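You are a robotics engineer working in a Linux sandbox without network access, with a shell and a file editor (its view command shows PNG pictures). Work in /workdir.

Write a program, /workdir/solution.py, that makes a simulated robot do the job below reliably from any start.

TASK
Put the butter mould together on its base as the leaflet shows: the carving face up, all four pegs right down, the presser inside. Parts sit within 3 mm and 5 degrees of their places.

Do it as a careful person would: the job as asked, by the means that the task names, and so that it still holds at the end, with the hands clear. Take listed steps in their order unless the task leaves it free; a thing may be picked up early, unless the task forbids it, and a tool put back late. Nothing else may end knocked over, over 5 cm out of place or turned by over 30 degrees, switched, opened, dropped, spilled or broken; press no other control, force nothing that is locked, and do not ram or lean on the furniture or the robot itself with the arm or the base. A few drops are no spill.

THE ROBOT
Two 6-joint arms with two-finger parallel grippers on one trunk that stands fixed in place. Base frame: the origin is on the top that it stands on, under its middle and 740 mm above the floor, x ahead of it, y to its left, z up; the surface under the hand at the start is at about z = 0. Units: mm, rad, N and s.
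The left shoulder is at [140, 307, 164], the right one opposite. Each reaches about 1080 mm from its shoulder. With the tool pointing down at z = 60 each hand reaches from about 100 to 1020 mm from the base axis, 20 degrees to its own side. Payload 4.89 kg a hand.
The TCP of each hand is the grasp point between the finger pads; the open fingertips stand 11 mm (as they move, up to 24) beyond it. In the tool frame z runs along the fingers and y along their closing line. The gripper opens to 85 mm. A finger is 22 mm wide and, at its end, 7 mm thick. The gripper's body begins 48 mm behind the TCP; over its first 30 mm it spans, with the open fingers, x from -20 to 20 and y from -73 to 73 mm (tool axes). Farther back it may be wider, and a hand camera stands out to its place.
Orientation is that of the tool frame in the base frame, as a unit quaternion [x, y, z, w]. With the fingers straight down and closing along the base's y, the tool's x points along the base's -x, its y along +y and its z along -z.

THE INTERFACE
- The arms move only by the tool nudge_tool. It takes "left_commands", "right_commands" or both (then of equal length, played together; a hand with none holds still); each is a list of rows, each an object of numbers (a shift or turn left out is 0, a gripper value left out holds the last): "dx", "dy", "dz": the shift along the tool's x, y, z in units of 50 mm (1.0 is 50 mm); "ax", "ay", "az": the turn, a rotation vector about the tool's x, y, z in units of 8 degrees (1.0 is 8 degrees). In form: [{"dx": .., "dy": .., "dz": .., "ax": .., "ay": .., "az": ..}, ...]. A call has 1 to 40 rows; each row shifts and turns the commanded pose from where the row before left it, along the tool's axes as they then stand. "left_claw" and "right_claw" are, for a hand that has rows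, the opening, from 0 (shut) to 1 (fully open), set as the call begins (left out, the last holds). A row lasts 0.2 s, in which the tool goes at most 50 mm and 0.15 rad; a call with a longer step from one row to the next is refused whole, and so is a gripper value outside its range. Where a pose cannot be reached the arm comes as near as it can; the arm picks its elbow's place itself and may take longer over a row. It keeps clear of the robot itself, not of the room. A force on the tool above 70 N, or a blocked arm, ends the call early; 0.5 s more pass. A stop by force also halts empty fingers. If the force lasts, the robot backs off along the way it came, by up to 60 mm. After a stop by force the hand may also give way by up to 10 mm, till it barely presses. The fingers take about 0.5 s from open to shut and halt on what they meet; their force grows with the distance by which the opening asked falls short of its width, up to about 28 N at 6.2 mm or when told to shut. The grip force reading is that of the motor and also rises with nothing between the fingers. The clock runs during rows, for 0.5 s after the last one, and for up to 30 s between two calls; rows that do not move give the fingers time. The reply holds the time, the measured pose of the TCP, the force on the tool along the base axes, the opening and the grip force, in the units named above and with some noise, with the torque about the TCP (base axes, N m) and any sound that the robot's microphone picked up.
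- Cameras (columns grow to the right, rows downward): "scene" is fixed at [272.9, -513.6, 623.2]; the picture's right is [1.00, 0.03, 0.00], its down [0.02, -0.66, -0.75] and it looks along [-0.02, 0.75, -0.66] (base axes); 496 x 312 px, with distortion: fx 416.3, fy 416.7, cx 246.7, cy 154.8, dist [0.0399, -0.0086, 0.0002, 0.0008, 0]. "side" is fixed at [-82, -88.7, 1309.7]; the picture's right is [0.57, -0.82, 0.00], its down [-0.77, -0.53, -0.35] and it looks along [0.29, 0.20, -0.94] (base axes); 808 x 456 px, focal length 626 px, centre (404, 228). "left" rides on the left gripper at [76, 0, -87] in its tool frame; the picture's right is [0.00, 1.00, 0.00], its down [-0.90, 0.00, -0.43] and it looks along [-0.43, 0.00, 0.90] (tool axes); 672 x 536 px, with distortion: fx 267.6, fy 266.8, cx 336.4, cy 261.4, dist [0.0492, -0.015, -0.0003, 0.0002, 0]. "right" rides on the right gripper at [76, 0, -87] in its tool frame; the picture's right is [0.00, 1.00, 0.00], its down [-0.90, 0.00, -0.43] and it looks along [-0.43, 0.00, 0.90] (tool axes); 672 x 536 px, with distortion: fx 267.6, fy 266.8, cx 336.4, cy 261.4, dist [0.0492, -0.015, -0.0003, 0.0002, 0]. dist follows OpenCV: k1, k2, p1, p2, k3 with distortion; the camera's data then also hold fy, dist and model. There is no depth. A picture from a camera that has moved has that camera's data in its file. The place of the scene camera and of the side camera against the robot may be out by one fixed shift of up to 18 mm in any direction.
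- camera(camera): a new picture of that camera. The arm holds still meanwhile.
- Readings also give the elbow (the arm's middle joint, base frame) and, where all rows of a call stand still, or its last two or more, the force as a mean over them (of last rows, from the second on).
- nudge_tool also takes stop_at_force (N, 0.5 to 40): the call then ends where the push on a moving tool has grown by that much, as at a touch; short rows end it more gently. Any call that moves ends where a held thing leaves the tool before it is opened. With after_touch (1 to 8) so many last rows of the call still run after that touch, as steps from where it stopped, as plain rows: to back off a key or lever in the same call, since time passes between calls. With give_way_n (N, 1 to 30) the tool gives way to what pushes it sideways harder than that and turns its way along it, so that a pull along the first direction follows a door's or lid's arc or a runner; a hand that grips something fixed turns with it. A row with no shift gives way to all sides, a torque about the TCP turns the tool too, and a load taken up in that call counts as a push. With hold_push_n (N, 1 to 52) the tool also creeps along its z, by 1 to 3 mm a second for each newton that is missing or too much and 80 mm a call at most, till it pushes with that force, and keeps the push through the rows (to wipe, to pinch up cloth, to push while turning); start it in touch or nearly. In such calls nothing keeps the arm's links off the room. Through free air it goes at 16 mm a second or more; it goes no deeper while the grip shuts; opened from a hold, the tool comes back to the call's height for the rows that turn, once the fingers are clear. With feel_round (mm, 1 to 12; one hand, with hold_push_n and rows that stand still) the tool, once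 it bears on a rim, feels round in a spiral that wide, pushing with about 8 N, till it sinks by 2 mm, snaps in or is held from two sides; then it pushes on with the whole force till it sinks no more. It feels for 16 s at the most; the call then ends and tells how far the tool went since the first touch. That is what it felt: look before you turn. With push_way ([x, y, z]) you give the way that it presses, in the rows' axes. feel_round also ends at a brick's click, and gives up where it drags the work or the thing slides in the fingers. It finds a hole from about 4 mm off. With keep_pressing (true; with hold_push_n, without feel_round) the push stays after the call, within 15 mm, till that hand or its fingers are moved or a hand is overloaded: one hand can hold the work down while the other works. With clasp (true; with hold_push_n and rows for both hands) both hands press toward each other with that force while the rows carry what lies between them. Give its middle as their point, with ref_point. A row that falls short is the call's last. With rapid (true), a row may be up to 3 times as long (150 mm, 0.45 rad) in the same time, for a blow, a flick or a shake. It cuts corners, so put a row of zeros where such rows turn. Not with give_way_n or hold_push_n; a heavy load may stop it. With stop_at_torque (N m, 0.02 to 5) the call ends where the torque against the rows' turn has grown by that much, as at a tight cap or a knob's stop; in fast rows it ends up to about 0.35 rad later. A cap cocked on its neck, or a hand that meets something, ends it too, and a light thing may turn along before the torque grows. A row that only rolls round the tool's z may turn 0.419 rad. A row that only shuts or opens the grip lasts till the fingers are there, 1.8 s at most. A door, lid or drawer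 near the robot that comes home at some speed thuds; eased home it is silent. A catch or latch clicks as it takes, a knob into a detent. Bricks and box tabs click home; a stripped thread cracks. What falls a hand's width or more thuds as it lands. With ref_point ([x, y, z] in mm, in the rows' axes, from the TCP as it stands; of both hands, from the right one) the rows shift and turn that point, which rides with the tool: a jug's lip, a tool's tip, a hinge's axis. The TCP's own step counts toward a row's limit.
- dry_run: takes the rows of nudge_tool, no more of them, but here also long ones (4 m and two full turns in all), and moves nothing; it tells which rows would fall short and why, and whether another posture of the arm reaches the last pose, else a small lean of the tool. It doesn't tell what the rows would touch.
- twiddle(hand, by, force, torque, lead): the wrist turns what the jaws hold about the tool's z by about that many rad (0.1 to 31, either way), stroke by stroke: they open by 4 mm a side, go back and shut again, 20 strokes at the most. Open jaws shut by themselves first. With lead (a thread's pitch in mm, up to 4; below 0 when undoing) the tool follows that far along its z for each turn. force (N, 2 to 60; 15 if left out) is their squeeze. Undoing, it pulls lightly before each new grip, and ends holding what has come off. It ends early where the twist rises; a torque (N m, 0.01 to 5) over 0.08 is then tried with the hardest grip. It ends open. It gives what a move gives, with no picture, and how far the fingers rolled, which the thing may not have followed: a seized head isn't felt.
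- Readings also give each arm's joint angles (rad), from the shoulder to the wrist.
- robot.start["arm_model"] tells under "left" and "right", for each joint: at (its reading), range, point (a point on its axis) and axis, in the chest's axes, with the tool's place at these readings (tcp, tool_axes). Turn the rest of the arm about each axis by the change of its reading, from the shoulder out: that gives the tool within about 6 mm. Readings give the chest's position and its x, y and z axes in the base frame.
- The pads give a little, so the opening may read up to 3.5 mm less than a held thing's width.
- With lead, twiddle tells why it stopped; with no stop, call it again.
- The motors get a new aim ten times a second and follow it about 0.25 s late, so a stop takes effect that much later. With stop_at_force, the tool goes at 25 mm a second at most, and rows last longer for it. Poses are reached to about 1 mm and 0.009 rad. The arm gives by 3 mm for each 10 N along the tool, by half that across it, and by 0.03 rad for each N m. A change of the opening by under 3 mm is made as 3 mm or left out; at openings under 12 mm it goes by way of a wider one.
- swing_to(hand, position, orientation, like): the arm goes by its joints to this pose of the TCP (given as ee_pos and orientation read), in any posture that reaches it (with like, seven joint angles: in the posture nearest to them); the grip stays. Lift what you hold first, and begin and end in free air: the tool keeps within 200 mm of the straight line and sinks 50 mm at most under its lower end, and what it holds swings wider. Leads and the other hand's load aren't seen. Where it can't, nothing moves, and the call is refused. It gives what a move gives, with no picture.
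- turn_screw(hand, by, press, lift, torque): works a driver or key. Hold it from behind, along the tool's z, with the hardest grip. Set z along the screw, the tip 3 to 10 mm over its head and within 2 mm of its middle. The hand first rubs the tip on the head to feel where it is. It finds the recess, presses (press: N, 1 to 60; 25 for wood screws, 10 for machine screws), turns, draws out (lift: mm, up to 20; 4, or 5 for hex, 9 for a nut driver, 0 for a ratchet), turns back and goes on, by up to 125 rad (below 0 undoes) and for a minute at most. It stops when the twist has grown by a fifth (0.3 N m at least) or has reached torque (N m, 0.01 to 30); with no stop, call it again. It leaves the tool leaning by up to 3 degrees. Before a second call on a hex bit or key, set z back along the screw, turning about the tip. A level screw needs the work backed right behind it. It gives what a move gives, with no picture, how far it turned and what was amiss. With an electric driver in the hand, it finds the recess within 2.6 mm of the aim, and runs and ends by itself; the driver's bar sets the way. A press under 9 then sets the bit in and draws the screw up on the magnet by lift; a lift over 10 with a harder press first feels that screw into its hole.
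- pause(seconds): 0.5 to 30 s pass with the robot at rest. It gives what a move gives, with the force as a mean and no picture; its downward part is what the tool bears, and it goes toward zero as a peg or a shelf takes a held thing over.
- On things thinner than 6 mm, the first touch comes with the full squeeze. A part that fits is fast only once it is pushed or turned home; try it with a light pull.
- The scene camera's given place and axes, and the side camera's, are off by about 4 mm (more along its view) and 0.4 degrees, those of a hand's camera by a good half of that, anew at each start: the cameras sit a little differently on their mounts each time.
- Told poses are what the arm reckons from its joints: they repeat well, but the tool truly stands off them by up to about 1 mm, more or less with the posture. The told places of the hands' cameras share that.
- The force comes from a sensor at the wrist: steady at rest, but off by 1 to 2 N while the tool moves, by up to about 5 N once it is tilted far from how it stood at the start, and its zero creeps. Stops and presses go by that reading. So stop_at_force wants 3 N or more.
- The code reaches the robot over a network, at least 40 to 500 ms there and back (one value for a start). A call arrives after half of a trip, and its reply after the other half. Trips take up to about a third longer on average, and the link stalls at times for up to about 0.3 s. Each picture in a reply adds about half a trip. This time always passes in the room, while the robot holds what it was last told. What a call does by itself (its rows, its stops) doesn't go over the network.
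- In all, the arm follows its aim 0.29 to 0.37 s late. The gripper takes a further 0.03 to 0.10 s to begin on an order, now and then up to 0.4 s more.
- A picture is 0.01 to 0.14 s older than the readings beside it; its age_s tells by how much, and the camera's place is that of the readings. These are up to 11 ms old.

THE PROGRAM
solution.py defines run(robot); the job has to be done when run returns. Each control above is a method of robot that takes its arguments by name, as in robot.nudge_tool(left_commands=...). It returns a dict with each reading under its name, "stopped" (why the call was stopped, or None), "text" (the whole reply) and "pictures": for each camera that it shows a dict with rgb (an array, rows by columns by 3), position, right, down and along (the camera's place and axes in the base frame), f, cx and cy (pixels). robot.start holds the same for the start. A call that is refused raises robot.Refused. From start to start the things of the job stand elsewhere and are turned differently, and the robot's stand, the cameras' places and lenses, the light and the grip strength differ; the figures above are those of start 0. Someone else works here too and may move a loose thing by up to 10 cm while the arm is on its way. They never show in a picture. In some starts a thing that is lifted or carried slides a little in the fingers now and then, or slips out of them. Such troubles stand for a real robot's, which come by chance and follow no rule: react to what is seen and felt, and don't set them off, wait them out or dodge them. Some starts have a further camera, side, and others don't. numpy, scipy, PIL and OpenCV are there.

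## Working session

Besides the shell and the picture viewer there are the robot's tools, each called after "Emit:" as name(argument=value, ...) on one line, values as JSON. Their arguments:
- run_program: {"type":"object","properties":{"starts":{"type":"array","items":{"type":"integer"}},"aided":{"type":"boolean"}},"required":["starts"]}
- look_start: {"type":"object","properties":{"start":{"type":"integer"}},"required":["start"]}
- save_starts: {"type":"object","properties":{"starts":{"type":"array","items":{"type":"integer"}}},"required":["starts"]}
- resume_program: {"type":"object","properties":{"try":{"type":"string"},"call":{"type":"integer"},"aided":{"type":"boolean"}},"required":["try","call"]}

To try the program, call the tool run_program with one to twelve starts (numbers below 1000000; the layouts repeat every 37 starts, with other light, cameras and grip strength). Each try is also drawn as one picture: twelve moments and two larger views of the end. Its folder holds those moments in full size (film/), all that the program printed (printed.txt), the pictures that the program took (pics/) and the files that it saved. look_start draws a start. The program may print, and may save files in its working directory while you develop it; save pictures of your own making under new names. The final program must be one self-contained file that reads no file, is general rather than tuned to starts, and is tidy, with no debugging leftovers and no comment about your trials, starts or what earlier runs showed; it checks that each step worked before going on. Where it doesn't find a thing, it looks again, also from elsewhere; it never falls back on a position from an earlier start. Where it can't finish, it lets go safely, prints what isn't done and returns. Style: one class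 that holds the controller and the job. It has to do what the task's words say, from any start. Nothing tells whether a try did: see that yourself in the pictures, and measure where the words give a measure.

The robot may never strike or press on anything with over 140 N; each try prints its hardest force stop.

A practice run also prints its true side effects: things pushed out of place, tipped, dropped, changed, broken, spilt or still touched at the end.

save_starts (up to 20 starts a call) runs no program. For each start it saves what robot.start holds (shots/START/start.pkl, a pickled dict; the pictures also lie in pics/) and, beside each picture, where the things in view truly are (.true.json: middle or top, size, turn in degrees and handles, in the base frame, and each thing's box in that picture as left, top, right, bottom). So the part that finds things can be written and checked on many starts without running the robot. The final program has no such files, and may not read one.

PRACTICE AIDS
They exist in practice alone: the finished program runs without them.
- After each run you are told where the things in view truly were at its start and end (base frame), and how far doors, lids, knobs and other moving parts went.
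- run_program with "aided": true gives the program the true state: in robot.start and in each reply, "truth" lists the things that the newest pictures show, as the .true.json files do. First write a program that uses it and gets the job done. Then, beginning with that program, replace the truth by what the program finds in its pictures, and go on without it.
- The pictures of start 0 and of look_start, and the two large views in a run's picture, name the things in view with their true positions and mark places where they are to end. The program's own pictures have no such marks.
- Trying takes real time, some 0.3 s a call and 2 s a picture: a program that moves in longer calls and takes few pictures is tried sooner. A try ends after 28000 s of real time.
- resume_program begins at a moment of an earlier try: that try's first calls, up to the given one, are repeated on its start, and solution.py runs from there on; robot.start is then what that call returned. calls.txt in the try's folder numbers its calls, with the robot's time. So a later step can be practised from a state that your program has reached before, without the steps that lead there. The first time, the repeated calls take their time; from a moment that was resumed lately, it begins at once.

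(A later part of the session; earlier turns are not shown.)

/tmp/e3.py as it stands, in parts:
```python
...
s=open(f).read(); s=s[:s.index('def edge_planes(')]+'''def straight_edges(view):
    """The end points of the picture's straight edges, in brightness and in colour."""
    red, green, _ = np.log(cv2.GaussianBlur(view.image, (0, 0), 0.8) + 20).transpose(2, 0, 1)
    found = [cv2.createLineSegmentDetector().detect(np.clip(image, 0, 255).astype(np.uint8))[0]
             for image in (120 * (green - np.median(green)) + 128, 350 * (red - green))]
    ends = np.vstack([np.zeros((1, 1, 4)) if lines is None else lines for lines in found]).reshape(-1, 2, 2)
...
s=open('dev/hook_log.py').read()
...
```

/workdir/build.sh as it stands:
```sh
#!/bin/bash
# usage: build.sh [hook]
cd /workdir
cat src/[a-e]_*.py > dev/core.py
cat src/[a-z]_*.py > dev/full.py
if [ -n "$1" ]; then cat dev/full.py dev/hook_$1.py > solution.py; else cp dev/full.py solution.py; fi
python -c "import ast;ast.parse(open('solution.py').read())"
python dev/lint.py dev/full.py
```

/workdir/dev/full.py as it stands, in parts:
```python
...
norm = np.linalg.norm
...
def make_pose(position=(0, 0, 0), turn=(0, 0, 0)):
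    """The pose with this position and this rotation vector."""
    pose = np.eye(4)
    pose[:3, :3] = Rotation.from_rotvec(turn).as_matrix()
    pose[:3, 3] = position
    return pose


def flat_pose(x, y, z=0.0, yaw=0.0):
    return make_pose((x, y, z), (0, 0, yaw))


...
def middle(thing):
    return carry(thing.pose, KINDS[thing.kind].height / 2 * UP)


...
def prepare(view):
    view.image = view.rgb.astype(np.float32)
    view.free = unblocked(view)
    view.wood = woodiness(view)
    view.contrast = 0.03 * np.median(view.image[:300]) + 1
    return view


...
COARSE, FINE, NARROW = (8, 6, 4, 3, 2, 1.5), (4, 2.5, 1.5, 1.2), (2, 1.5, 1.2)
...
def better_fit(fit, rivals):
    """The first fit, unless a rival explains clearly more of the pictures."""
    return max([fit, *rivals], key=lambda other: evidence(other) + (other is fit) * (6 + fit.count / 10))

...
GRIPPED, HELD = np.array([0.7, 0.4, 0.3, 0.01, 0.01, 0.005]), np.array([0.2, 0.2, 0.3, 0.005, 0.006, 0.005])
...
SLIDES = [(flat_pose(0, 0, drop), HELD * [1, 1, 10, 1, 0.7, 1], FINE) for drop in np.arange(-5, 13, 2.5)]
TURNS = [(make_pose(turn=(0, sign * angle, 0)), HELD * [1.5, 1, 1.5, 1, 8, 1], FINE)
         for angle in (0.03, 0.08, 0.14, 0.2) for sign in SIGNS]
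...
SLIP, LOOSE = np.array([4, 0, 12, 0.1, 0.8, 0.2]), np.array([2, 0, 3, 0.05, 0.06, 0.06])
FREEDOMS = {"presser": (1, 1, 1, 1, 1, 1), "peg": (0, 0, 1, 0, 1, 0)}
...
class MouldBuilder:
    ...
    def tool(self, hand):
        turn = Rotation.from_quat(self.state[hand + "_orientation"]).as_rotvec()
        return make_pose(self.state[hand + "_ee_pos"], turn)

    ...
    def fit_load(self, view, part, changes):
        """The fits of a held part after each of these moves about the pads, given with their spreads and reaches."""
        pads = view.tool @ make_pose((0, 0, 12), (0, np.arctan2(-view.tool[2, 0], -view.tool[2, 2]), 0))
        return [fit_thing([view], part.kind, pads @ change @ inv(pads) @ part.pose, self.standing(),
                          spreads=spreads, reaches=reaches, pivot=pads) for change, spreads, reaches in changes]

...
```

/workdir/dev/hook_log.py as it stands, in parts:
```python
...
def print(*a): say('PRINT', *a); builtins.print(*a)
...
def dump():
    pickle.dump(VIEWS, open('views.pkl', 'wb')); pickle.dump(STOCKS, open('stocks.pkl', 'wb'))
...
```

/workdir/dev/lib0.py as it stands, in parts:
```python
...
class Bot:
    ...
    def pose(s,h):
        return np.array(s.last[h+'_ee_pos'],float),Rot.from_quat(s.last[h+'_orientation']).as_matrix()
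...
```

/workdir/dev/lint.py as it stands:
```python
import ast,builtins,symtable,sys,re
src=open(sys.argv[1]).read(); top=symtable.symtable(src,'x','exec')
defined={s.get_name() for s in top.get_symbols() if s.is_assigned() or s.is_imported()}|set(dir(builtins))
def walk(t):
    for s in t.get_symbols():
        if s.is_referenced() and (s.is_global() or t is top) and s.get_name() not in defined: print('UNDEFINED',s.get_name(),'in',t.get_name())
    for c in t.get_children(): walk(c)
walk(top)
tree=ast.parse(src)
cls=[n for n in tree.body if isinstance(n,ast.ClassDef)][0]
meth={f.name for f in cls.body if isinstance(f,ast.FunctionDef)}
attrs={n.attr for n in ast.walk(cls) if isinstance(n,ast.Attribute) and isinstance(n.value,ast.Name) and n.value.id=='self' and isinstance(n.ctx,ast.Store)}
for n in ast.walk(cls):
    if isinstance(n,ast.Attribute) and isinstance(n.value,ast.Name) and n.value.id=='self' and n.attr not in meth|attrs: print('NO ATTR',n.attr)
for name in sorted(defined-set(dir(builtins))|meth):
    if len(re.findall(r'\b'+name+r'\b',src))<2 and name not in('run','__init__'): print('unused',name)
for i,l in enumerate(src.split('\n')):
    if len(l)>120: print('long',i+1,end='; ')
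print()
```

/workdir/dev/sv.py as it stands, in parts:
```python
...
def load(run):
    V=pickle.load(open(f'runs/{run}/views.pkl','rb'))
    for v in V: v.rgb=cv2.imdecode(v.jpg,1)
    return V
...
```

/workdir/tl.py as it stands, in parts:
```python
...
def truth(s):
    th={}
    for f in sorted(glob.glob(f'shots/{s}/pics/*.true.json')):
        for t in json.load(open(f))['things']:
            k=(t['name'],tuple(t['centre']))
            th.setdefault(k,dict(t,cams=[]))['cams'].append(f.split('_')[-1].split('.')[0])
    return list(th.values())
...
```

```bash
cd /workdir && sed -n 318,400p runs/038_start109/log.txt | grep -v " base a\| plate a\|peg block" | cut -c1-170; python dev/sv.py 038_start109 47 48 49 50 -z 186,90,486,440,2.2
```

```text
TAKE left side board w16 c2.0 tilt0
TRAVEL left
  #147 t378.6 l rows15  pos [293.6 327.2 143.4] F [ 0.7 -0.5 -0.2] w 22.8 g 0 
  #148 t380.2 l rows4 {'left_cl': 0.31} pos [293.6 327.2 143.4] F [ 0.6 -0.5 -0.1] w 25.5 g 0 
  #149 look v45
    fit v45 end board a0.00 n0 at [317.72 156.75  21.76] step [ 0.  0. -0.  0. -0. -0.]
    fit v45 side board a0.96 n153 at [295.54 317.55  -0.01] step [-0.36  0.09 -0.8  -0.    0.04 -0.14]
  #150 t382.6 l rows5  pos [293.5 327.2  92.7] F [0.2 0.3 0.4] w 25.5 g 0 
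  #151 look v46
    fit v46 side board a0.95 n152 at [295.42 317.82  -0.03] step [ 0.29  0.08 -0.01  0.   -0.01  0.03]
  #152 t384.5 l rows3  pos [293.5 327.3  86.6] F [ 0.  -0.2  0.1] w 25.5 g 0 
  #153 t387.9 l rows13 {'stop_at': 5.0} pos [293.4 327.8  57. ] F [ 0.3 -0.1  0.3] w 25.5 g 0 
  #154 t389.8 l rows4 {'left_cl': 0.0} pos [293.3 327.8  57. ] F [ 0.6 -0.2 -0.1] w 16.0 g 35 
  #155 look v47
    fit v47 side board a0.89 n125 at [295.78 317.24   0.28] step [-0.09 -0.08 -0.16  0.04  0.23  0.12]
  #156 t393.7 l rows13  pos [293.4 327.6 178.3] F [ 0.6 -0.7 -1.5] w 16.0 g 36 
PUT left
TRAVEL left
  #157 t396.8 l rows11  pos [257.2 135.3 176.2] F [ 0.6  0.4 -0.9] w 16.0 g 36 
  #158 look v48
    fit v48 side board a0.32 n125 at [251.32 126.85 119.48] step [-0.11  0.02 -0.02 -0.02 -0.    0.09]
    RIVAL side board a0.32->0.67 n124 [ 0.    0.28 -1.87 -0.09 -0.08 -0.34]
    fit v48 end board a0.78 n73 at [317.73 156.41  21.63] step [-0.58  0.58  0.03 -0.01 -0.01  0.74]
    fit v48 end board a0.88 n69 at [245.03  54.08  21.86] step [-0.24  0.14 -0.14  0.01  0.01 -0.26]
    SIGHT side board h 95.6 [-0.02 -0.81 95.44 -0.08  0.11 -0.09]
  #159 t399.4 l rows6  pos [257.  135.7 128. ] F [ 0.3 -0.7 -0.7] w 16.0 g 36 
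  #160 look v49
    fit v49 side board a0.67 n124 at [250.83 127.35  69.68] step [-0.    0.02 -0.03 -0.01 -0.06  0.02]
    fit v49 end board a0.78 n44 at [318.16 157.11  21.55] step [-0.59 -0.2  -0.02 -0.   -0.   -0.32]
    fit v49 end board a0.81 n59 at [244.98  53.8   21.79] step [-0.44  0.44 -0.33  0.01  0.01 -0.07]
    SIGHT side board h 47.5 [ 0.03 -0.56 47.45 -0.1  -0.01 -0.04]
  #161 t402.4 l rows8 {'stop_at': 5.0} pos [256.4 137.9 115.8] F [-0.9 -0.2 -0.4] w 16.0 g 35 
  #162 t405.0 l rows8 {'stop_at': 5.0} pos [255.7 138.2 110.2] F [ 0.5 -0.4 -0.1] w 16.0 g 36 in row 8 (left hand): the force on the tool changed by as much
  #163 look v50
    fit v50 side board a0.65 n124 at [247.88 127.25  52.48] step [ 0.04 -0.01 -0.02  0.01 -0.05  0.  ]
    fit v50 end board a0.85 n29 at [318.62 157.49  21.6 ] step [-0.6  -0.79  0.02 -0.   -0.   -0.94]
    fit v50 end board a0.71 n57 at [245.22  53.83  21.68] step [-0.53  0.28 -0.54 -0.01  0.   -0.5 ]
    SIGHT side board h 33.0 [-1.77  1.88 30.16 -0.3   2.91 -0.06]
  #164 t413.9 l rows37 {'stop_at': 5.0} pos [254.6 136.4 116.7] F [ 0.9 -0.2 -1.5] w 16.0 g 36 
  #165 t416.3 l rows8 {'stop_at': 5.0} pos [254.7 135.8 109.6] F [ 0.2  0.1 -0.9] w 16.0 g 36 
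  #166 t418.0 l rows4 {'stop_at': 5.0} pos [252.1 133.6 109.4] F [ 0.5  0.1 -0.7] w 16.0 g 35 
  #167 t422.1 l rows20 {'stop_at': 5.0} pos [254.1 134.7 107.2] F [0.6 0.  0.7] w 16.0 g 36 in row 17 (left hand): the force on the tool changed by as muc
  #168 look v51
    fit v51 side board a0.67 n124 at [248.25 127.28  48.21] step [ 0.06  0.   -0.01  0.01 -0.07  0.01]
    fit v51 end board a0.82 n29 at [318.82 158.    21.31] step [-0.7  -1.3   0.02 -0.01 -0.   -1.69]
    fit v51 end board a0.89 n75 at [245.1   53.87  21.6 ] step [-0.66  0.33 -0.37  0.02  0.03 -0.28]
    SIGHT side board h 27.3 [-1.55  1.36 26.14 -0.02 -1.19  0.03]
  #169 t428.8 l rows26 {'stop_at': 5.0} pos [254.5 137.3 115.2] F [-0.2 -0.6 -1.1] w 16.0 g 36 
  #170 t431.4 l rows8 {'stop_at': 5.0} pos [255.2 138.2 109.4] F [-1.   0.1 -1.1] w 16.0 g 36 in row 8 (left hand): the force on the tool changed by as much
  #171 look v52
    fit v52 side board a0.67 n124 at [247.08 127.38  51.67] step [ 0.06 -0.   -0.02 -0.   -0.06  0.03]
    fit v52 end board a0.73 n28 at [319.36 157.63  21.56] step [-1.03 -1.15  0.02 -0.   -0.   -0.85]
    fit v52 end board a0.65 n57 at [245.12  53.97  21.96] step [-0.34  0.4  -0.34 -0.01  0.   -0.6 ]
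    SIGHT side board h 32.2 [-2.35  2.69 29.3   0.12  3.02  0.12]
  #172 t440.4 l rows38 {'stop_at': 5.0} pos [254.4 137.4 117.4] F [ 0.2  0.  -1.6] w 16.0 g 36 
  #173 t442.9 l rows8 {'stop_at': 5.0} pos [253.9 137.4 110.2] F [ 0.8 -0.6 -1.1] w 16.0 g 36 
  #174 t444.8 l rows5 {'stop_at': 5.0} pos [251.4 133.2 110.2] F [ 0.8  0.4 -0.1] w 16.0 g 36 
  #175 t449.3 l rows20 {'stop_at': 5.0} pos [253.9 135.3 106.7] F [-0.3 -0.9 -0.2] w 16.0 g 36 in row 18 (left hand): the force on the tool changed by as muc
  #176 look v53
    fit v53 side board a0.68 n124 at [248.06 127.72  47.99] step [ 0.04  0.   -0.02  0.   -0.05  0.  ]
    fit v53 end board a0.84 n26 at [319.68 158.23  21.46] step [-0.88 -1.85  0.03 -0.    0.   -0.24]
    fit v53 end board a0.84 n62 at [245.26  53.7   21.75] step [-0.53  0.52 -0.45  0.01  0.05  0.01]
    SIGHT side board h 26.5 [-1.47  2.16 25.71 -0.06 -0.84 -0.05]
```

View /workdir/a.jpg

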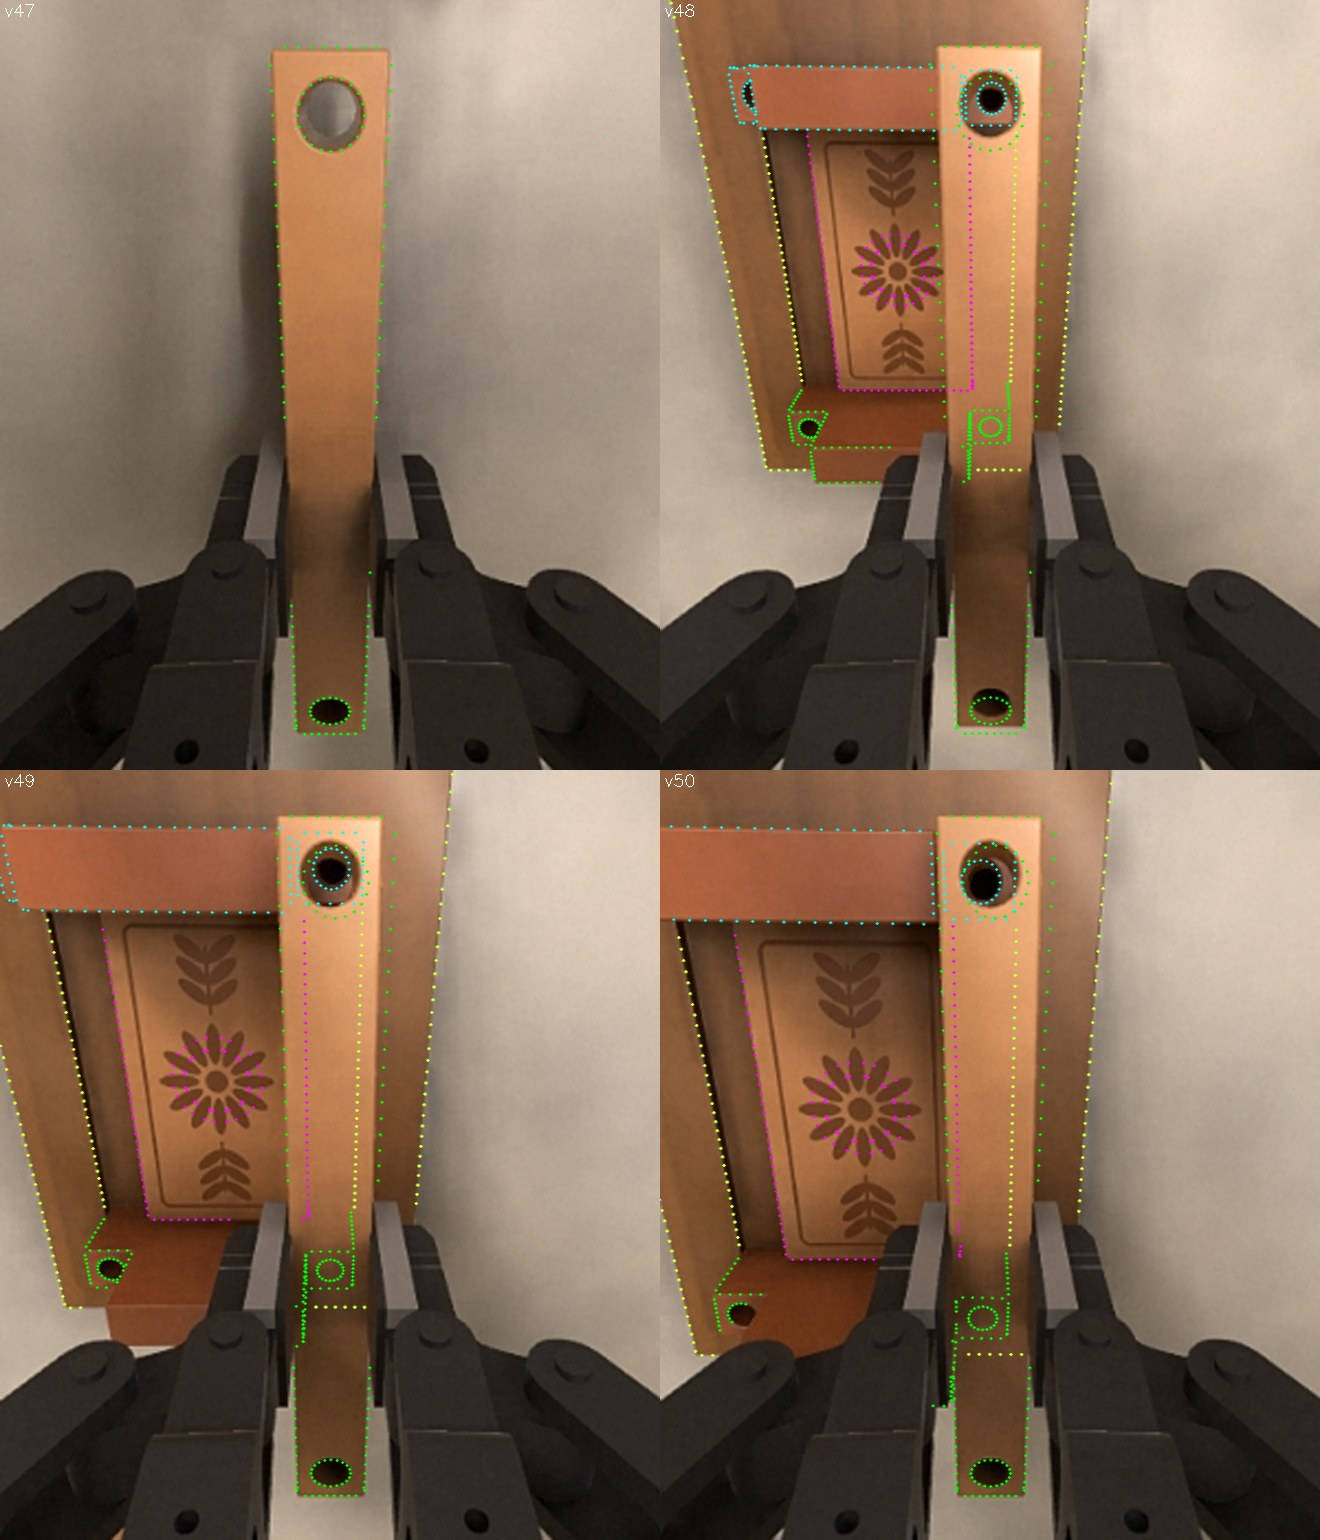

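```bash
cd /workdir && cat dev/t45.py; cat dev/moves.py; python - <<'E'
import pickle,sys
sys.path[:0]=['.','dev']
from core import *
V=pickle.load(open('runs/038_start109/views.pkl','rb'))
print(V[48].truth[:4]); print(V[48].load)
E
```

```text
import sys; sys.path[:0]=['.','dev']
from full import *
import sv, pickle, time
np.set_printoptions(suppress=True,precision=1,linewidth=200)
def six(T): return np.r_[T[:3, 3], np.degrees(turn_of(T))]
cases=pickle.load(open('dev/heldcases.pkl','rb')); out=[]
for i,(r,view) in enumerate(cases):
    view.rgb=cv2.imdecode(view.jpg,1); prepare(view)
    t0,f,others,o=view.fits[0]; kind=t0.kind
    m=MouldBuilder.__new__(MouldBuilder); m.standing=lambda: others
    a=better_fit(f,m.fit_load(view,t0,SLIDES))
    if a.agreement<(0.5 if kind=='peg' else SEEN):
        t=time.time(); b=m.trace_slip(view,a); pads=o['pivot']
        print(i,r[:3]+r[9:],'v%d'%view.n,kind,'%.2f'%a.agreement,'-> %.2f'%b.agreement if b is not a else '', six(inv(pads)@b.pose@inv(t0.pose)@pads) if b is not a else '',flush=True)
    for k in('image','free','wood','rgb'): delattr(view,k)
"""moves.py RUN name: how the truth of a thing changed over the logged views"""
import sys; sys.path[:0]=['.','dev']
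from core import *
import pickle
V=pickle.load(open(f'runs/{sys.argv[1]}/views.pkl','rb'))
for name in sys.argv[2].split(','):
    last=None
    for v in V:
        cur=sorted((np.round(t['centre']).astype(int).tolist(),t.get('yaw'),t.get('tilt')) for t in v.truth if t['name']==name)
        if cur and (last is None or len(cur)!=len(last) or max(norm(np.subtract(a[0],b[0])) for a,b in zip(cur,last))>2.5): print(name,'v',v.n,'#',v.call,cur); last=cur
[{'name': 'mould base', 'centre': [282.0, 105.0, 13.0], 'size': [200.0, 140.0, 26.0], 'yaw': -125.0, 'tilt': 0, 'foot_top_z': [0.0, 26.0]}, {'name': 'carved plate', 'centre': [281.0, 105.0, 25.0], 'size': [109.0, 59.0, 14.0], 'yaw': 55.0, 'tilt': 0, 'foot_top_z': [18.0, 32.0]}, {'name': 'end board', 'centre': [245.0, 54.0, 50.0], 'size': [92.0, 16.0, 55.0], 'yaw': 145.0, 'tilt': 0, 'foot_top_z': [22.0, 77.0]}, {'name': 'side board', 'centre': [252.0, 128.0, 141.0], 'size': [142.0, 16.0, 55.0], 'yaw': 55.0, 'tilt': 4, 'foot_top_z': [108.0, 174.0]}]
namespace(kind='side board', grip=array([[-9.99935538e-01, -1.89350614e-03, -1.11952963e-02,
         1.05865598e+01],
       [-1.90416142e-03,  9.99997744e-01,  9.41181391e-04,
        -1.33887306e-01],
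       [ 1.11934889e-02,  9.62438371e-04, -9.99936888e-01,
         5.71347400e+01],
       [ 0.00000000e+00,  0.00000000e+00,  0.00000000e+00,
         1.00000000e+00]]))
```

```bash
cd /workdir && cat > dev/t54.py <<'E'
import sys; sys.path[:0]=['.','dev']
from full import *
import pickle,glob,os
np.set_printoptions(suppress=True,precision=1,linewidth=200)
NAME={'plate':'carved plate','peg':'corner peg','presser':'butter presser'}
cases=[]; stat={}
for d in sorted(glob.glob('runs/0[23]*_start*')):
    if int(d[5:8])<24 or not os.path.exists(d+'/views.pkl'): continue
    V=pickle.load(open(d+'/views.pkl','rb'))
    for v,w in zip(V,V[1:]):
        if not (v.load and w.load and v.hand==w.hand and v.truth and v.fits): continue
        k=v.load.kind; est=Record(kind=k,pose=v.tool@w.load.grip); c=middle(est)
        ts=[t for t in v.truth if t['name']==NAME.get(k,k)]
        if not ts: continue
        t=min(ts,key=lambda t:norm(c-t['centre'])); tl=np.degrees(np.arccos(min(1,abs(est.pose[2,2]))))
        tt=min(t['tilt'],180-t['tilt'])
        a=fit=None
        bad=abs(tl-tt)>2.4 or abs(c[2]-t['centre'][2])>2.8
        prepare_needed=bad or v.fits[0][1].agreement<0.8
        stat.setdefault(k,[0,0,0]); stat[k][0]+=1; stat[k][1]+=bad; stat[k][2]+=prepare_needed
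        if bad: print(d[5:],'v',v.n,k,'a%.2f n%d'%(v.fits[0][1].agreement,v.fits[0][1].count),'tilt %.1f/%d'%(tl,tt),c-t['centre'])
        if prepare_needed: cases.append((d[5:],v,t,bad))
print(stat); pickle.dump(cases,open('dev/heldcases2.pkl','wb'))
E
python dev/t54.py | tail -90
```

```text
030_start46 v 179 peg a0.53 n89 tilt 0.0/5 [-3.6  1.2 -0.1]
030_start46 v 180 peg a0.36 n70 tilt 0.3/5 [-3.5  1.5  0.6]
030_start46 v 181 peg a0.49 n89 tilt 0.6/6 [-4.1  0.7  0.6]
030_start46 v 182 peg a0.57 n84 tilt 0.2/6 [-4.3  0.8 -0.6]
030_start46 v 183 peg a0.15 n88 tilt 15.3/22 [-4.1 -1.2 -1.6]
030_start46 v 184 peg a0.11 n87 tilt 14.8/21 [-0.2 -4.  -1.1]
030_start46 v 185 peg a0.15 n87 tilt 14.8/22 [ 3.9 -3.3 -1.5]
030_start46 v 186 peg a0.15 n88 tilt 14.9/22 [ 5.3  0.9 -1.2]
030_start46 v 187 peg a0.17 n88 tilt 15.2/22 [ 1.2  3.9 -1.6]
030_start46 v 188 peg a0.23 n88 tilt 15.5/22 [-2.8  3.4 -0.9]
030_start46 v 189 peg a0.21 n85 tilt 0.0/7 [-4.3  1.1  0.5]
030_start46 v 190 peg a0.24 n86 tilt 0.0/7 [ -4.5   1.3 -14.2]
030_start46 v 191 peg a0.28 n63 tilt 0.0/8 [ -5.3   1.  -13.7]
030_start46 v 192 peg a0.30 n58 tilt 0.0/8 [ -4.9   1.7 -13.8]
030_start47 v 215 side board a0.46 n71 tilt 0.6/3 [-1.4 -0.5 -5. ]
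030_start47 v 216 side board a0.56 n128 tilt 0.5/5 [ 1.1 -1.6 -6.9]
030_start47 v 217 side board a0.47 n128 tilt 0.4/6 [ 0.7  1.1 -4. ]
030_start47 v 218 side board a0.65 n125 tilt 0.0/6 [-0.4  1.1 -4.8]
030_start47 v 219 side board a0.58 n126 tilt 0.3/6 [-2.3  0.5 -3.7]
030_start47 v 220 side board a0.45 n125 tilt 0.6/6 [-2.1  0.  -4.5]
030_start47 v 221 side board a0.44 n126 tilt 0.1/6 [-2.9 -0.5 -4.3]
030_start47 v 222 side board a0.45 n125 tilt 10.1/6 [ 2.5  0.1 -5.3]
030_start47 v 223 side board a0.57 n134 tilt 5.9/4 [-2.4 -0.  -3.9]
031_start102 v 93 presser a0.78 n108 tilt 0.5/1 [-1.8 -0.3 -2.9]
031_start102 v 94 presser a0.72 n92 tilt 3.7/1 [ 0.3  0.6 -3. ]
031_start102 v 97 presser a0.79 n112 tilt 0.5/1 [-1.   0.  -3.1]
031_start102 v 99 presser a0.86 n94 tilt 0.5/1 [-1.   0.  -2.8]
031_start44 v 52 side board a0.34 n123 tilt 0.2/2 [ 0.7 -1.4 -3.1]
031_start44 v 53 side board a0.74 n126 tilt 0.0/2 [ 0.  -1.2 -3.2]
031_start44 v 54 side board a0.72 n127 tilt 0.7/3 [ 0.6 -1.6 -3.4]
031_start44 v 62 peg a0.62 n104 tilt 0.0/1 [-0.8 -0.6  6.2]
038_start102 v 80 presser a0.73 n111 tilt 0.4/1 [-0.6  0.5 -5.2]
038_start102 v 82 presser a0.52 n83 tilt 4.3/0 [ 0.8  0.7 -1.8]
038_start104 v 81 peg a0.88 n79 tilt 0.0/3 [ 2.8 -0.1 -0.5]
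038_start104 v 82 peg a0.83 n78 tilt 0.5/4 [ 3.8 -0.1 -0.7]
038_start104 v 83 peg a0.81 n78 tilt 0.3/5 [ 4.2  0.8 -0.9]
038_start104 v 84 peg a0.80 n77 tilt 0.2/6 [ 4.5  0.2 -1.3]
038_start104 v 85 peg a0.83 n79 tilt 0.3/8 [ 5.8  0.7 -0.5]
038_start104 v 86 peg a0.14 n23 tilt 37.6/52 [ -1.   -0.7 -22.7]
038_start104 v 87 peg a0.37 n172 tilt 36.7/51 [ -1.1   0.1 -22.6]
038_start104 v 88 peg a0.40 n172 tilt 36.6/51 [ -0.4  -1.  -23.6]
038_start104 v 89 peg a0.38 n159 tilt 36.5/50 [  1.6  -1.3 -23.8]
038_start104 v 90 peg a0.45 n178 tilt 36.6/50 [  1.5   0.3 -23.3]
038_start104 v 91 peg a0.48 n181 tilt 36.7/51 [  0.8   1.  -23. ]
038_start104 v 92 peg a0.46 n176 tilt 36.5/50 [ -0.5   1.5 -24. ]
038_start104 v 93 peg a0.53 n180 tilt 0.0/14 [-13.1  -2.7 -19.6]
038_start104 v 94 peg a0.48 n179 tilt 0.1/14 [-12.4  -3.  -19.5]
038_start104 v 95 peg a0.40 n139 tilt 0.3/14 [-12.7  -2.5 -20. ]
038_start104 v 96 peg a0.38 n141 tilt 0.1/14 [-12.5  -2.2 -20.1]
038_start104 v 97 peg a0.39 n139 tilt 0.2/14 [-12.9  -2.8 -20.2]
038_start104 v 98 peg a0.39 n140 tilt 0.2/15 [-12.9  -2.8 -20.3]
038_start104 v 101 peg a0.56 n11 tilt 0.0/0 [-0.8 -0.6  4.9]
038_start104 v 102 peg a0.66 n114 tilt 50.8/51 [  3.8   2.  -10.3]
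038_start104 v 103 peg a0.82 n97 tilt 51.0/51 [  0.4   3.9 -12.6]
038_start104 v 104 peg a0.79 n133 tilt 51.1/51 [ -2.4   1.9 -11.6]
038_start104 v 105 peg a0.76 n146 tilt 51.0/51 [ -2.9  -2.5 -12.7]
038_start104 v 106 peg a0.78 n139 tilt 50.8/51 [  0.1  -3.3 -11.8]
038_start104 v 107 peg a0.79 n141 tilt 50.8/51 [  3.8  -1.4 -11.5]
038_start104 v 108 peg a0.54 n51 tilt 14.2/14 [-7.2 -6.6 -7.5]
038_start104 v 114 peg a0.61 n132 tilt 51.2/51 [  8.9   0.3 -10.7]
038_start104 v 115 peg a0.75 n153 tilt 51.0/51 [  5.3   7.4 -10.3]
038_start104 v 116 peg a0.86 n127 tilt 51.2/51 [ -4.1   7.4 -10.7]
038_start104 v 117 peg a0.67 n152 tilt 51.3/51 [ -7.6   0.8 -10.8]
038_start104 v 118 peg a0.81 n149 tilt 51.8/51 [-3.9 -7.  -9.8]
038_start104 v 119 peg a0.66 n148 tilt 51.3/51 [  4.4  -7.  -10. ]
038_start104 v 121 peg a0.79 n139 tilt 0.4/1 [13.5  2.5 -4.4]
038_start104 v 130 peg a0.65 n163 tilt 51.9/54 [  8.8   3.1 -10.7]
038_start104 v 131 peg a0.74 n159 tilt 51.9/54 [  1.7   8.5 -11. ]
038_start104 v 132 peg a0.77 n158 tilt 51.9/54 [ -6.8   5.2 -11.1]
038_start104 v 133 peg a0.76 n160 tilt 51.9/54 [ -7.7  -3.6 -10.4]
038_start104 v 134 peg a0.80 n151 tilt 52.3/54 [ -1.1  -8.6 -10.6]
038_start104 v 157 presser a0.67 n58 tilt 5.0/0 [-3.1 -1.  -0.8]
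038_start107 v 15 plate a0.02 n168 tilt 51.5/54 [-0.9 -1.6 12.7]
038_start109 v 48 side board a0.32 n125 tilt 0.0/4 [-0.9 -0.9  4.1]
038_start109 v 49 side board a0.67 n124 tilt 0.0/4 [-1.1 -0.6  4.2]
038_start109 v 50 side board a0.65 n124 tilt 3.0/1 [-1.3 -0.5  3.9]
038_start109 v 51 side board a0.67 n124 tilt 1.0/5 [-1.  -0.2  3.7]
038_start109 v 52 side board a0.67 n124 tilt 3.2/1 [-0.9 -0.5  4.1]
038_start109 v 53 side board a0.68 n124 tilt 0.6/5 [-1.1 -0.6  4.5]
038_start109 v 54 side board a0.68 n124 tilt 0.2/4 [-0.6 -0.1  3.8]
038_start109 v 55 side board a0.68 n124 tilt 0.1/4 [-1.1 -0.   4. ]
038_start109 v 56 side board a0.68 n124 tilt 0.4/4 [-1.  -0.3  3.3]
038_start109 v 57 side board a0.67 n125 tilt 0.0/4 [-0.2 -1.   3.8]
038_start109 v 58 side board a0.71 n126 tilt 0.0/4 [-1.  -0.6  3.9]
038_start109 v 59 side board a0.72 n126 tilt 0.0/4 [-0.8 -0.9  3.7]
038_start109 v 60 side board a0.58 n125 tilt 0.0/6 [ 1.  -1.1  4.7]
038_start109 v 92 side board a0.42 n124 tilt 0.4/4 [-0.4 -1.   3.6]
038_start109 v 93 side board a0.76 n126 tilt 0.2/4 [-0.2 -1.   3.6]
038_start110 v 86 presser a0.62 n124 tilt 0.4/0 [-0.7  1.5 -2.8]
{'plate': [163, np.int64(7), np.int64(52)], 'end board': [318, np.int64(0), np.int64(133)], 'side board': [309, np.int64(29), np.int64(81)], 'peg': [533, np.int64(79), np.int64(338)], 'presser': [405, np.int64(234), np.int64(344)]}
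```

```bash
cd /workdir && cat > dev/t55.py <<'E'
import sys; sys.path[:0]=['.','dev']
from full import *
import pickle, time
np.set_printoptions(suppress=True,precision=1,linewidth=200)
cases=pickle.load(open('dev/heldcases2.pkl','rb')); out=[]
kinds=sys.argv[1].split(',')
GRID=[(a@b, HELD*[1.5,1,6,1,5,1], FINE) for a in [flat_pose(0,0,d) for d in np.arange(-5,13,2.5)] for b in [make_pose(turn=(0,t,0)) for t in (-.2,-.14,-.08,-.035,.035,.08,.14,.2)]]
def err(f,t):
    c=middle(f); tl=np.degrees(np.arccos(min(1,abs(f.pose[2,2])))); return abs(tl-min(t['tilt'],180-t['tilt'])), c[2]-t['centre'][2]
for i,(r,view,t,bad) in enumerate(cases):
    t0,f,others,o=view.fits[0]; kind=t0.kind
    if kind not in kinds or kind!=view.load.kind: continue
    view.rgb=cv2.imdecode(view.jpg,1); prepare(view)
    m=MouldBuilder.__new__(MouldBuilder); m.standing=lambda: others
    a=better_fit(f,m.fit_load(view,t0,SLIDES+TURNS))
    if a.agreement<0.8:
        g=max(m.fit_load(view,t0,GRID),key=evidence)
        freedom = np.array(FREEDOMS.get(kind, (1, 0, 1, 0, 1, 0)))
        random, best = np.random.default_rng(0), a
        for scale, reaches in (1, COARSE), (0.6, COARSE), (0.4, FINE), (0.2, FINE):
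            steps = random.triangular(-scale, 0, scale, (40, 6)) * SLIP * freedom
            best = max([best, *m.fit_load(view, best, [(make_pose(step[:3], step[3:]), HELD + LOOSE * freedom, reaches) for step in steps])], key=evidence)
        row=[(x.agreement,x.support,x.count,*err(x,t)) for x in (a,g,best)]
        out.append((r,view.n,kind,row))
        if any(e[3]>2.4 or abs(e[4])>2.8 for e in row): print(r[:3]+r[9:],'v%d'%view.n,kind,' | '.join('a%.2f s%d n%d t%.1f z%.1f'%e for e in row),flush=True)
    for k in('image','free','wood','rgb'): delattr(view,k)
pickle.dump(out,open('dev/t55_%s.pkl'%kinds[0].replace(' ','_'),'wb')); print(len(out))
E
./build.sh log; (OMP_NUM_THREADS=1 python dev/t55.py "side board,plate" > /tmp/a.txt &  OMP_NUM_THREADS=1 python dev/t55.py "end board" > /tmp/b.txt; wait); cat /tmp/a.txt /tmp/b.txt
```

```text
0242 v16 plate a0.58 s94 n156 t7.0 z-6.2 | a0.61 s99 n156 t7.0 z-6.1 | a0.91 s135 n143 t0.1 z-0.3
02835 v15 plate a0.10 s15 n142 t19.2 z21.0 | a0.14 s24 n163 t18.1 z13.3 | a0.51 s48 n89 t16.7 z9.6
02835 v16 plate a0.61 s104 n165 t2.8 z2.0 | a0.81 s136 n163 t0.4 z0.1 | a0.83 s141 n164 t0.2 z0.3
02839 v22 plate a0.58 s94 n158 t7.6 z-7.0 | a0.65 s106 n158 t0.8 z-28.8 | a0.91 s136 n144 t0.4 z-0.7
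03046 v43 side board a0.74 s98 n127 t0.0 z-3.5 | a0.78 s101 n125 t0.8 z-1.7 | a0.78 s102 n125 t1.3 z-2.1
03047 v216 side board a0.70 s93 n128 t2.6 z-3.5 | a0.86 s115 n128 t0.2 z0.2 | a0.87 s116 n128 t1.6 z-1.4
03047 v217 side board a0.60 s82 n132 t6.4 z-8.0 | a0.77 s103 n128 t0.3 z-1.6 | a0.90 s120 n128 t0.6 z-0.9
03047 v218 side board a0.65 s84 n125 t6.0 z-4.8 | a0.94 s125 n128 t0.3 z-1.4 | a0.93 s124 n128 t0.0 z-1.3
03047 v219 side board a0.58 s76 n126 t5.7 z-3.7 | a0.83 s110 n128 t1.0 z0.8 | a0.88 s117 n128 t0.2 z0.2
03047 v220 side board a0.55 s75 n132 t3.6 z-5.4 | a0.77 s102 n128 t0.3 z-1.4 | a0.80 s107 n128 t1.0 z-1.9
03047 v221 side board a0.55 s73 n127 t2.4 z-4.7 | a0.83 s111 n128 t0.1 z-1.1 | a0.85 s113 n128 t0.7 z-1.5
03047 v222 side board a0.53 s73 n132 t4.1 z-5.3 | a0.82 s109 n128 t0.1 z-0.4 | a0.89 s118 n128 t0.7 z-0.9
03047 v223 side board a0.64 s87 n130 t1.9 z-3.9 | a0.88 s117 n128 t0.6 z-1.0 | a0.89 s118 n128 t0.8 z-1.1
03144 v52 side board a0.73 s97 n127 t1.8 z-3.1 | a0.90 s116 n124 t0.7 z-0.2 | a0.89 s116 n126 t1.0 z-0.6
03144 v53 side board a0.74 s97 n126 t2.0 z-3.2 | a0.89 s117 n126 t0.7 z-0.8 | a0.89 s117 n126 t0.9 z-1.0
03144 v54 side board a0.72 s95 n127 t2.3 z-3.4 | a0.87 s114 n126 t0.8 z-0.7 | a0.87 s114 n126 t0.8 z-0.7
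038107 v14 plate a0.52 s75 n140 t0.0 z1.2 | a0.52 s76 n142 t6.5 z-2.3 | a0.84 s123 n142 t0.0 z1.0
038107 v15 plate a0.07 s12 n159 t47.4 z15.8 | a0.11 s18 n160 t43.0 z12.5 | a0.16 s17 n99 t6.2 z28.7
038107 v16 plate a0.36 s37 n99 t2.6 z2.7 | a0.60 s50 n78 t0.4 z4.4 | a0.84 s85 n96 t1.0 z-1.2
038107 v20 plate a0.72 s73 n96 t1.9 z-0.8 | a0.73 s74 n96 t1.9 z-0.8 | a0.80 s82 n97 t1.0 z5.2
038107 v23 plate a0.47 s70 n144 t2.1 z-2.1 | a0.59 s89 n146 t0.4 z-3.4 | a0.89 s134 n145 t0.5 z-0.6
038108 v50 side board a0.72 s51 n66 t0.4 z-0.5 | a0.76 s60 n74 t5.8 z-5.2 | a0.86 s68 n74 t5.1 z-4.8
038109 v15 plate a0.14 s21 n140 t20.5 z26.5 | a0.19 s33 n166 t28.0 z19.2 | a0.40 s49 n116 t8.5 z45.3
038109 v48 side board a0.67 s87 n124 t4.0 z4.1 | a0.88 s117 n128 t0.6 z-0.6 | a0.88 s117 n128 t1.1 z-1.1
038109 v49 side board a0.67 s86 n124 t4.0 z4.2 | a0.90 s120 n128 t0.8 z-0.7 | a0.90 s120 n128 t0.8 z-0.7
038109 v50 side board a0.65 s84 n124 t2.0 z3.9 | a0.91 s122 n129 t0.2 z-0.4 | a0.91 s121 n128 t0.8 z-1.0
038109 v51 side board a0.67 s86 n124 t4.0 z3.7 | a0.91 s122 n129 t0.5 z-0.7 | a0.90 s120 n129 t0.9 z-1.1
038109 v52 side board a0.67 s86 n124 t2.2 z4.1 | a0.89 s118 n128 t1.1 z-1.2 | a0.89 s119 n128 t1.2 z-1.3
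038109 v53 side board a0.68 s88 n124 t4.4 z4.5 | a0.90 s120 n128 t0.1 z0.1 | a0.90 s121 n129 t0.5 z-0.2
038109 v54 side board a0.68 s88 n124 t3.8 z3.8 | a0.89 s119 n129 t0.1 z-0.6 | a0.90 s120 n128 t0.7 z-1.1
038109 v55 side board a0.68 s88 n124 t3.9 z4.0 | a0.89 s119 n128 t0.9 z-1.1 | a0.91 s121 n128 t0.5 z-0.6
038109 v56 side board a0.68 s88 n124 t3.6 z3.3 | a0.92 s123 n129 t0.2 z-0.9 | a0.92 s122 n128 t0.3 z-1.4
038109 v57 side board a0.67 s87 n125 t4.0 z3.8 | a0.89 s119 n128 t0.8 z-1.1 | a0.89 s119 n128 t0.5 z-0.8
038109 v58 side board a0.71 s93 n126 t4.0 z3.9 | a0.89 s116 n125 t1.2 z0.9 | a0.90 s120 n128 t0.4 z0.3
038109 v59 side board a0.79 s104 n126 t2.4 z2.4 | a0.95 s123 n125 t1.4 z1.2 | a0.94 s122 n125 t0.9 z0.7
038109 v60 side board a0.66 s86 n126 t6.0 z4.7 | a0.95 s127 n129 t1.6 z0.4 | a0.92 s125 n131 t0.8 z-1.6
038109 v61 side board a0.57 s76 n128 t6.3 z7.6 | a0.95 s128 n130 t0.2 z-0.3 | a0.95 s128 n130 t0.3 z0.1
038109 v92 side board a0.67 s88 n126 t3.6 z3.6 | a0.86 s114 n128 t1.0 z-1.8 | a0.88 s117 n128 t1.0 z-1.7
038109 v93 side board a0.76 s99 n126 t3.8 z3.6 | a0.85 s113 n128 t0.9 z-1.4 | a0.86 s114 n128 t0.2 z-0.7
115
0242 v21 end board a0.75 s85 n108 t0.0 z-0.6 | a0.75 s85 n108 t0.0 z-0.5 | a0.80 s97 n117 t1.2 z-4.2
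02510 v21 end board a0.79 s84 n102 t0.1 z-0.3 | a0.75 s90 n115 t1.1 z-4.0 | a0.84 s99 n113 t1.0 z-4.5
0253 v84 end board a0.68 s67 n93 t1.4 z0.8 | a0.76 s77 n96 t1.3 z-0.4 | a0.73 s87 n114 t1.0 z-3.8
0253 v86 end board a0.74 s78 n101 t1.0 z-0.1 | a0.74 s80 n103 t0.6 z-0.2 | a0.76 s89 n112 t0.4 z-3.6
0254 v60 end board a0.72 s76 n101 t0.4 z0.3 | a0.73 s78 n102 t0.4 z0.2 | a0.76 s85 n107 t0.5 z-3.1
0254 v120 end board a0.00 s0 n0 t0.6 z0.2 | a0.00 s0 n0 t12.0 z9.1 | a0.00 s0 n0 t0.6 z0.2
0256 v29 end board a0.72 s71 n94 t0.7 z-0.0 | a0.76 s78 n97 t0.0 z-2.2 | a0.79 s85 n103 t0.4 z-3.7
02616 v28 end board a0.66 s73 n105 t0.0 z-0.5 | a0.74 s84 n108 t0.2 z-2.5 | a0.74 s86 n112 t0.6 z-3.2
02616 v29 end board a0.71 s77 n104 t0.0 z-0.0 | a0.69 s85 n118 t1.9 z-3.0 | a0.77 s93 n116 t1.3 z-3.6
02616 v30 end board a0.72 s80 n106 t0.2 z0.6 | a0.74 s82 n106 t0.2 z0.5 | a0.80 s96 n115 t1.2 z-3.0
02718 v37 end board a0.78 s82 n100 t0.3 z-0.8 | a0.80 s84 n100 t0.2 z-1.0 | a0.82 s89 n103 t0.6 z-4.5
02719 v38 end board a0.73 s77 n101 t0.6 z0.0 | a0.75 s79 n101 t0.9 z-0.1 | a0.77 s86 n107 t0.6 z-3.9
02728 v38 end board a0.78 s87 n107 t0.3 z-0.6 | a0.73 s82 n108 t0.7 z-0.4 | a0.79 s97 n118 t0.5 z-3.5
02728 v66 end board a0.78 s83 n102 t0.4 z-0.7 | a0.79 s84 n102 t0.3 z-0.9 | a0.80 s95 n114 t1.4 z-3.6
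02729 v38 end board a0.71 s79 n107 t0.5 z-1.1 | a0.69 s77 n106 t0.4 z-1.1 | a0.71 s87 n117 t2.3 z-5.3
02729 v40 end board a0.59 s65 n105 t0.0 z-0.9 | a0.60 s70 n111 t0.0 z-4.0 | a0.63 s73 n111 t0.8 z-3.8
02729 v45 end board a0.71 s79 n107 t0.0 z-1.3 | a0.66 s75 n109 t0.7 z-0.9 | a0.69 s84 n117 t1.8 z-5.3
02729 v46 end board a0.69 s77 n107 t0.2 z-1.1 | a0.71 s82 n111 t1.0 z-0.8 | a0.72 s83 n111 t1.1 z-4.4
02732 v32 end board a0.73 s79 n103 t0.5 z0.5 | a0.74 s80 n103 t0.4 z0.4 | a0.78 s92 n113 t0.6 z-2.9
02824 v28 end board a0.78 s83 n101 t0.5 z-1.0 | a0.79 s89 n108 t0.0 z-2.7 | a0.80 s92 n110 t0.9 z-6.0
02839 v27 end board a0.70 s76 n103 t0.5 z-1.0 | a0.74 s80 n103 t0.3 z-0.5 | a0.72 s84 n112 t0.9 z-4.7
02940 v21 end board a0.75 s85 n109 t0.2 z-0.0 | a0.81 s96 n114 t0.4 z-2.5 | a0.86 s107 n120 t0.7 z-3.7
02942 v25 end board a0.79 s84 n101 t0.4 z-0.4 | a0.83 s89 n102 t0.3 z-0.3 | a0.86 s99 n110 t0.6 z-4.0
03047 v22 end board a0.74 s78 n100 t0.4 z-0.9 | a0.73 s83 n108 t0.2 z-3.5 | a0.83 s98 n113 t0.9 z-5.6
031100 v29 end board a0.69 s64 n88 t0.5 z-0.8 | a0.77 s73 n90 t0.4 z-1.8 | a0.81 s87 n102 t1.2 z-6.0
031100 v30 end board a0.79 s78 n94 t0.5 z-0.0 | a0.79 s83 n100 t0.3 z-1.4 | a0.84 s93 n106 t0.7 z-3.4
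031101 v34 end board a0.76 s80 n100 t0.4 z-0.7 | a0.78 s84 n103 t0.2 z-2.3 | a0.81 s90 n106 t0.4 z-3.2
031102 v35 end board a0.79 s88 n106 t0.2 z-1.1 | a0.82 s90 n105 t0.2 z-3.5 | a0.80 s95 n114 t1.4 z-3.6
031103 v40 end board a0.74 s83 n107 t0.5 z-0.7 | a0.77 s85 n106 t0.5 z-0.7 | a0.76 s93 n117 t0.7 z-4.9
031103 v47 end board a0.69 s77 n107 t0.0 z-0.7 | a0.73 s82 n107 t0.0 z-2.6 | a0.77 s89 n111 t0.4 z-4.1
031104 v29 end board a0.65 s61 n89 t0.1 z-1.2 | a0.76 s74 n93 t0.9 z-3.5 | a0.72 s71 n94 t1.0 z-5.1
03144 v22 end board a0.72 s76 n100 t0.3 z0.0 | a0.78 s86 n105 t0.5 z-3.0 | a0.78 s87 n106 t0.6 z-3.4
038102 v21 end board a0.73 s81 n106 t0.0 z-1.2 | a0.79 s89 n108 t0.2 z-1.4 | a0.75 s89 n114 t0.5 z-2.8
038104 v22 end board a0.78 s85 n104 t0.7 z-0.7 | a0.81 s87 n103 t0.9 z-0.7 | a0.81 s96 n114 t0.6 z-4.9
038104 v28 end board a0.66 s61 n88 t0.1 z-2.2 | a0.62 s64 n99 t1.9 z-1.6 | a0.71 s72 n96 t0.8 z-4.0
038107 v42 end board a0.79 s87 n105 t0.4 z-0.8 | a0.78 s90 n111 t0.5 z-3.2 | a0.80 s94 n113 t0.4 z-4.1
038109 v42 end board a0.67 s72 n102 t0.3 z-0.4 | a0.70 s80 n110 t0.0 z-1.7 | a0.82 s97 n113 t0.7 z-4.6
120
```

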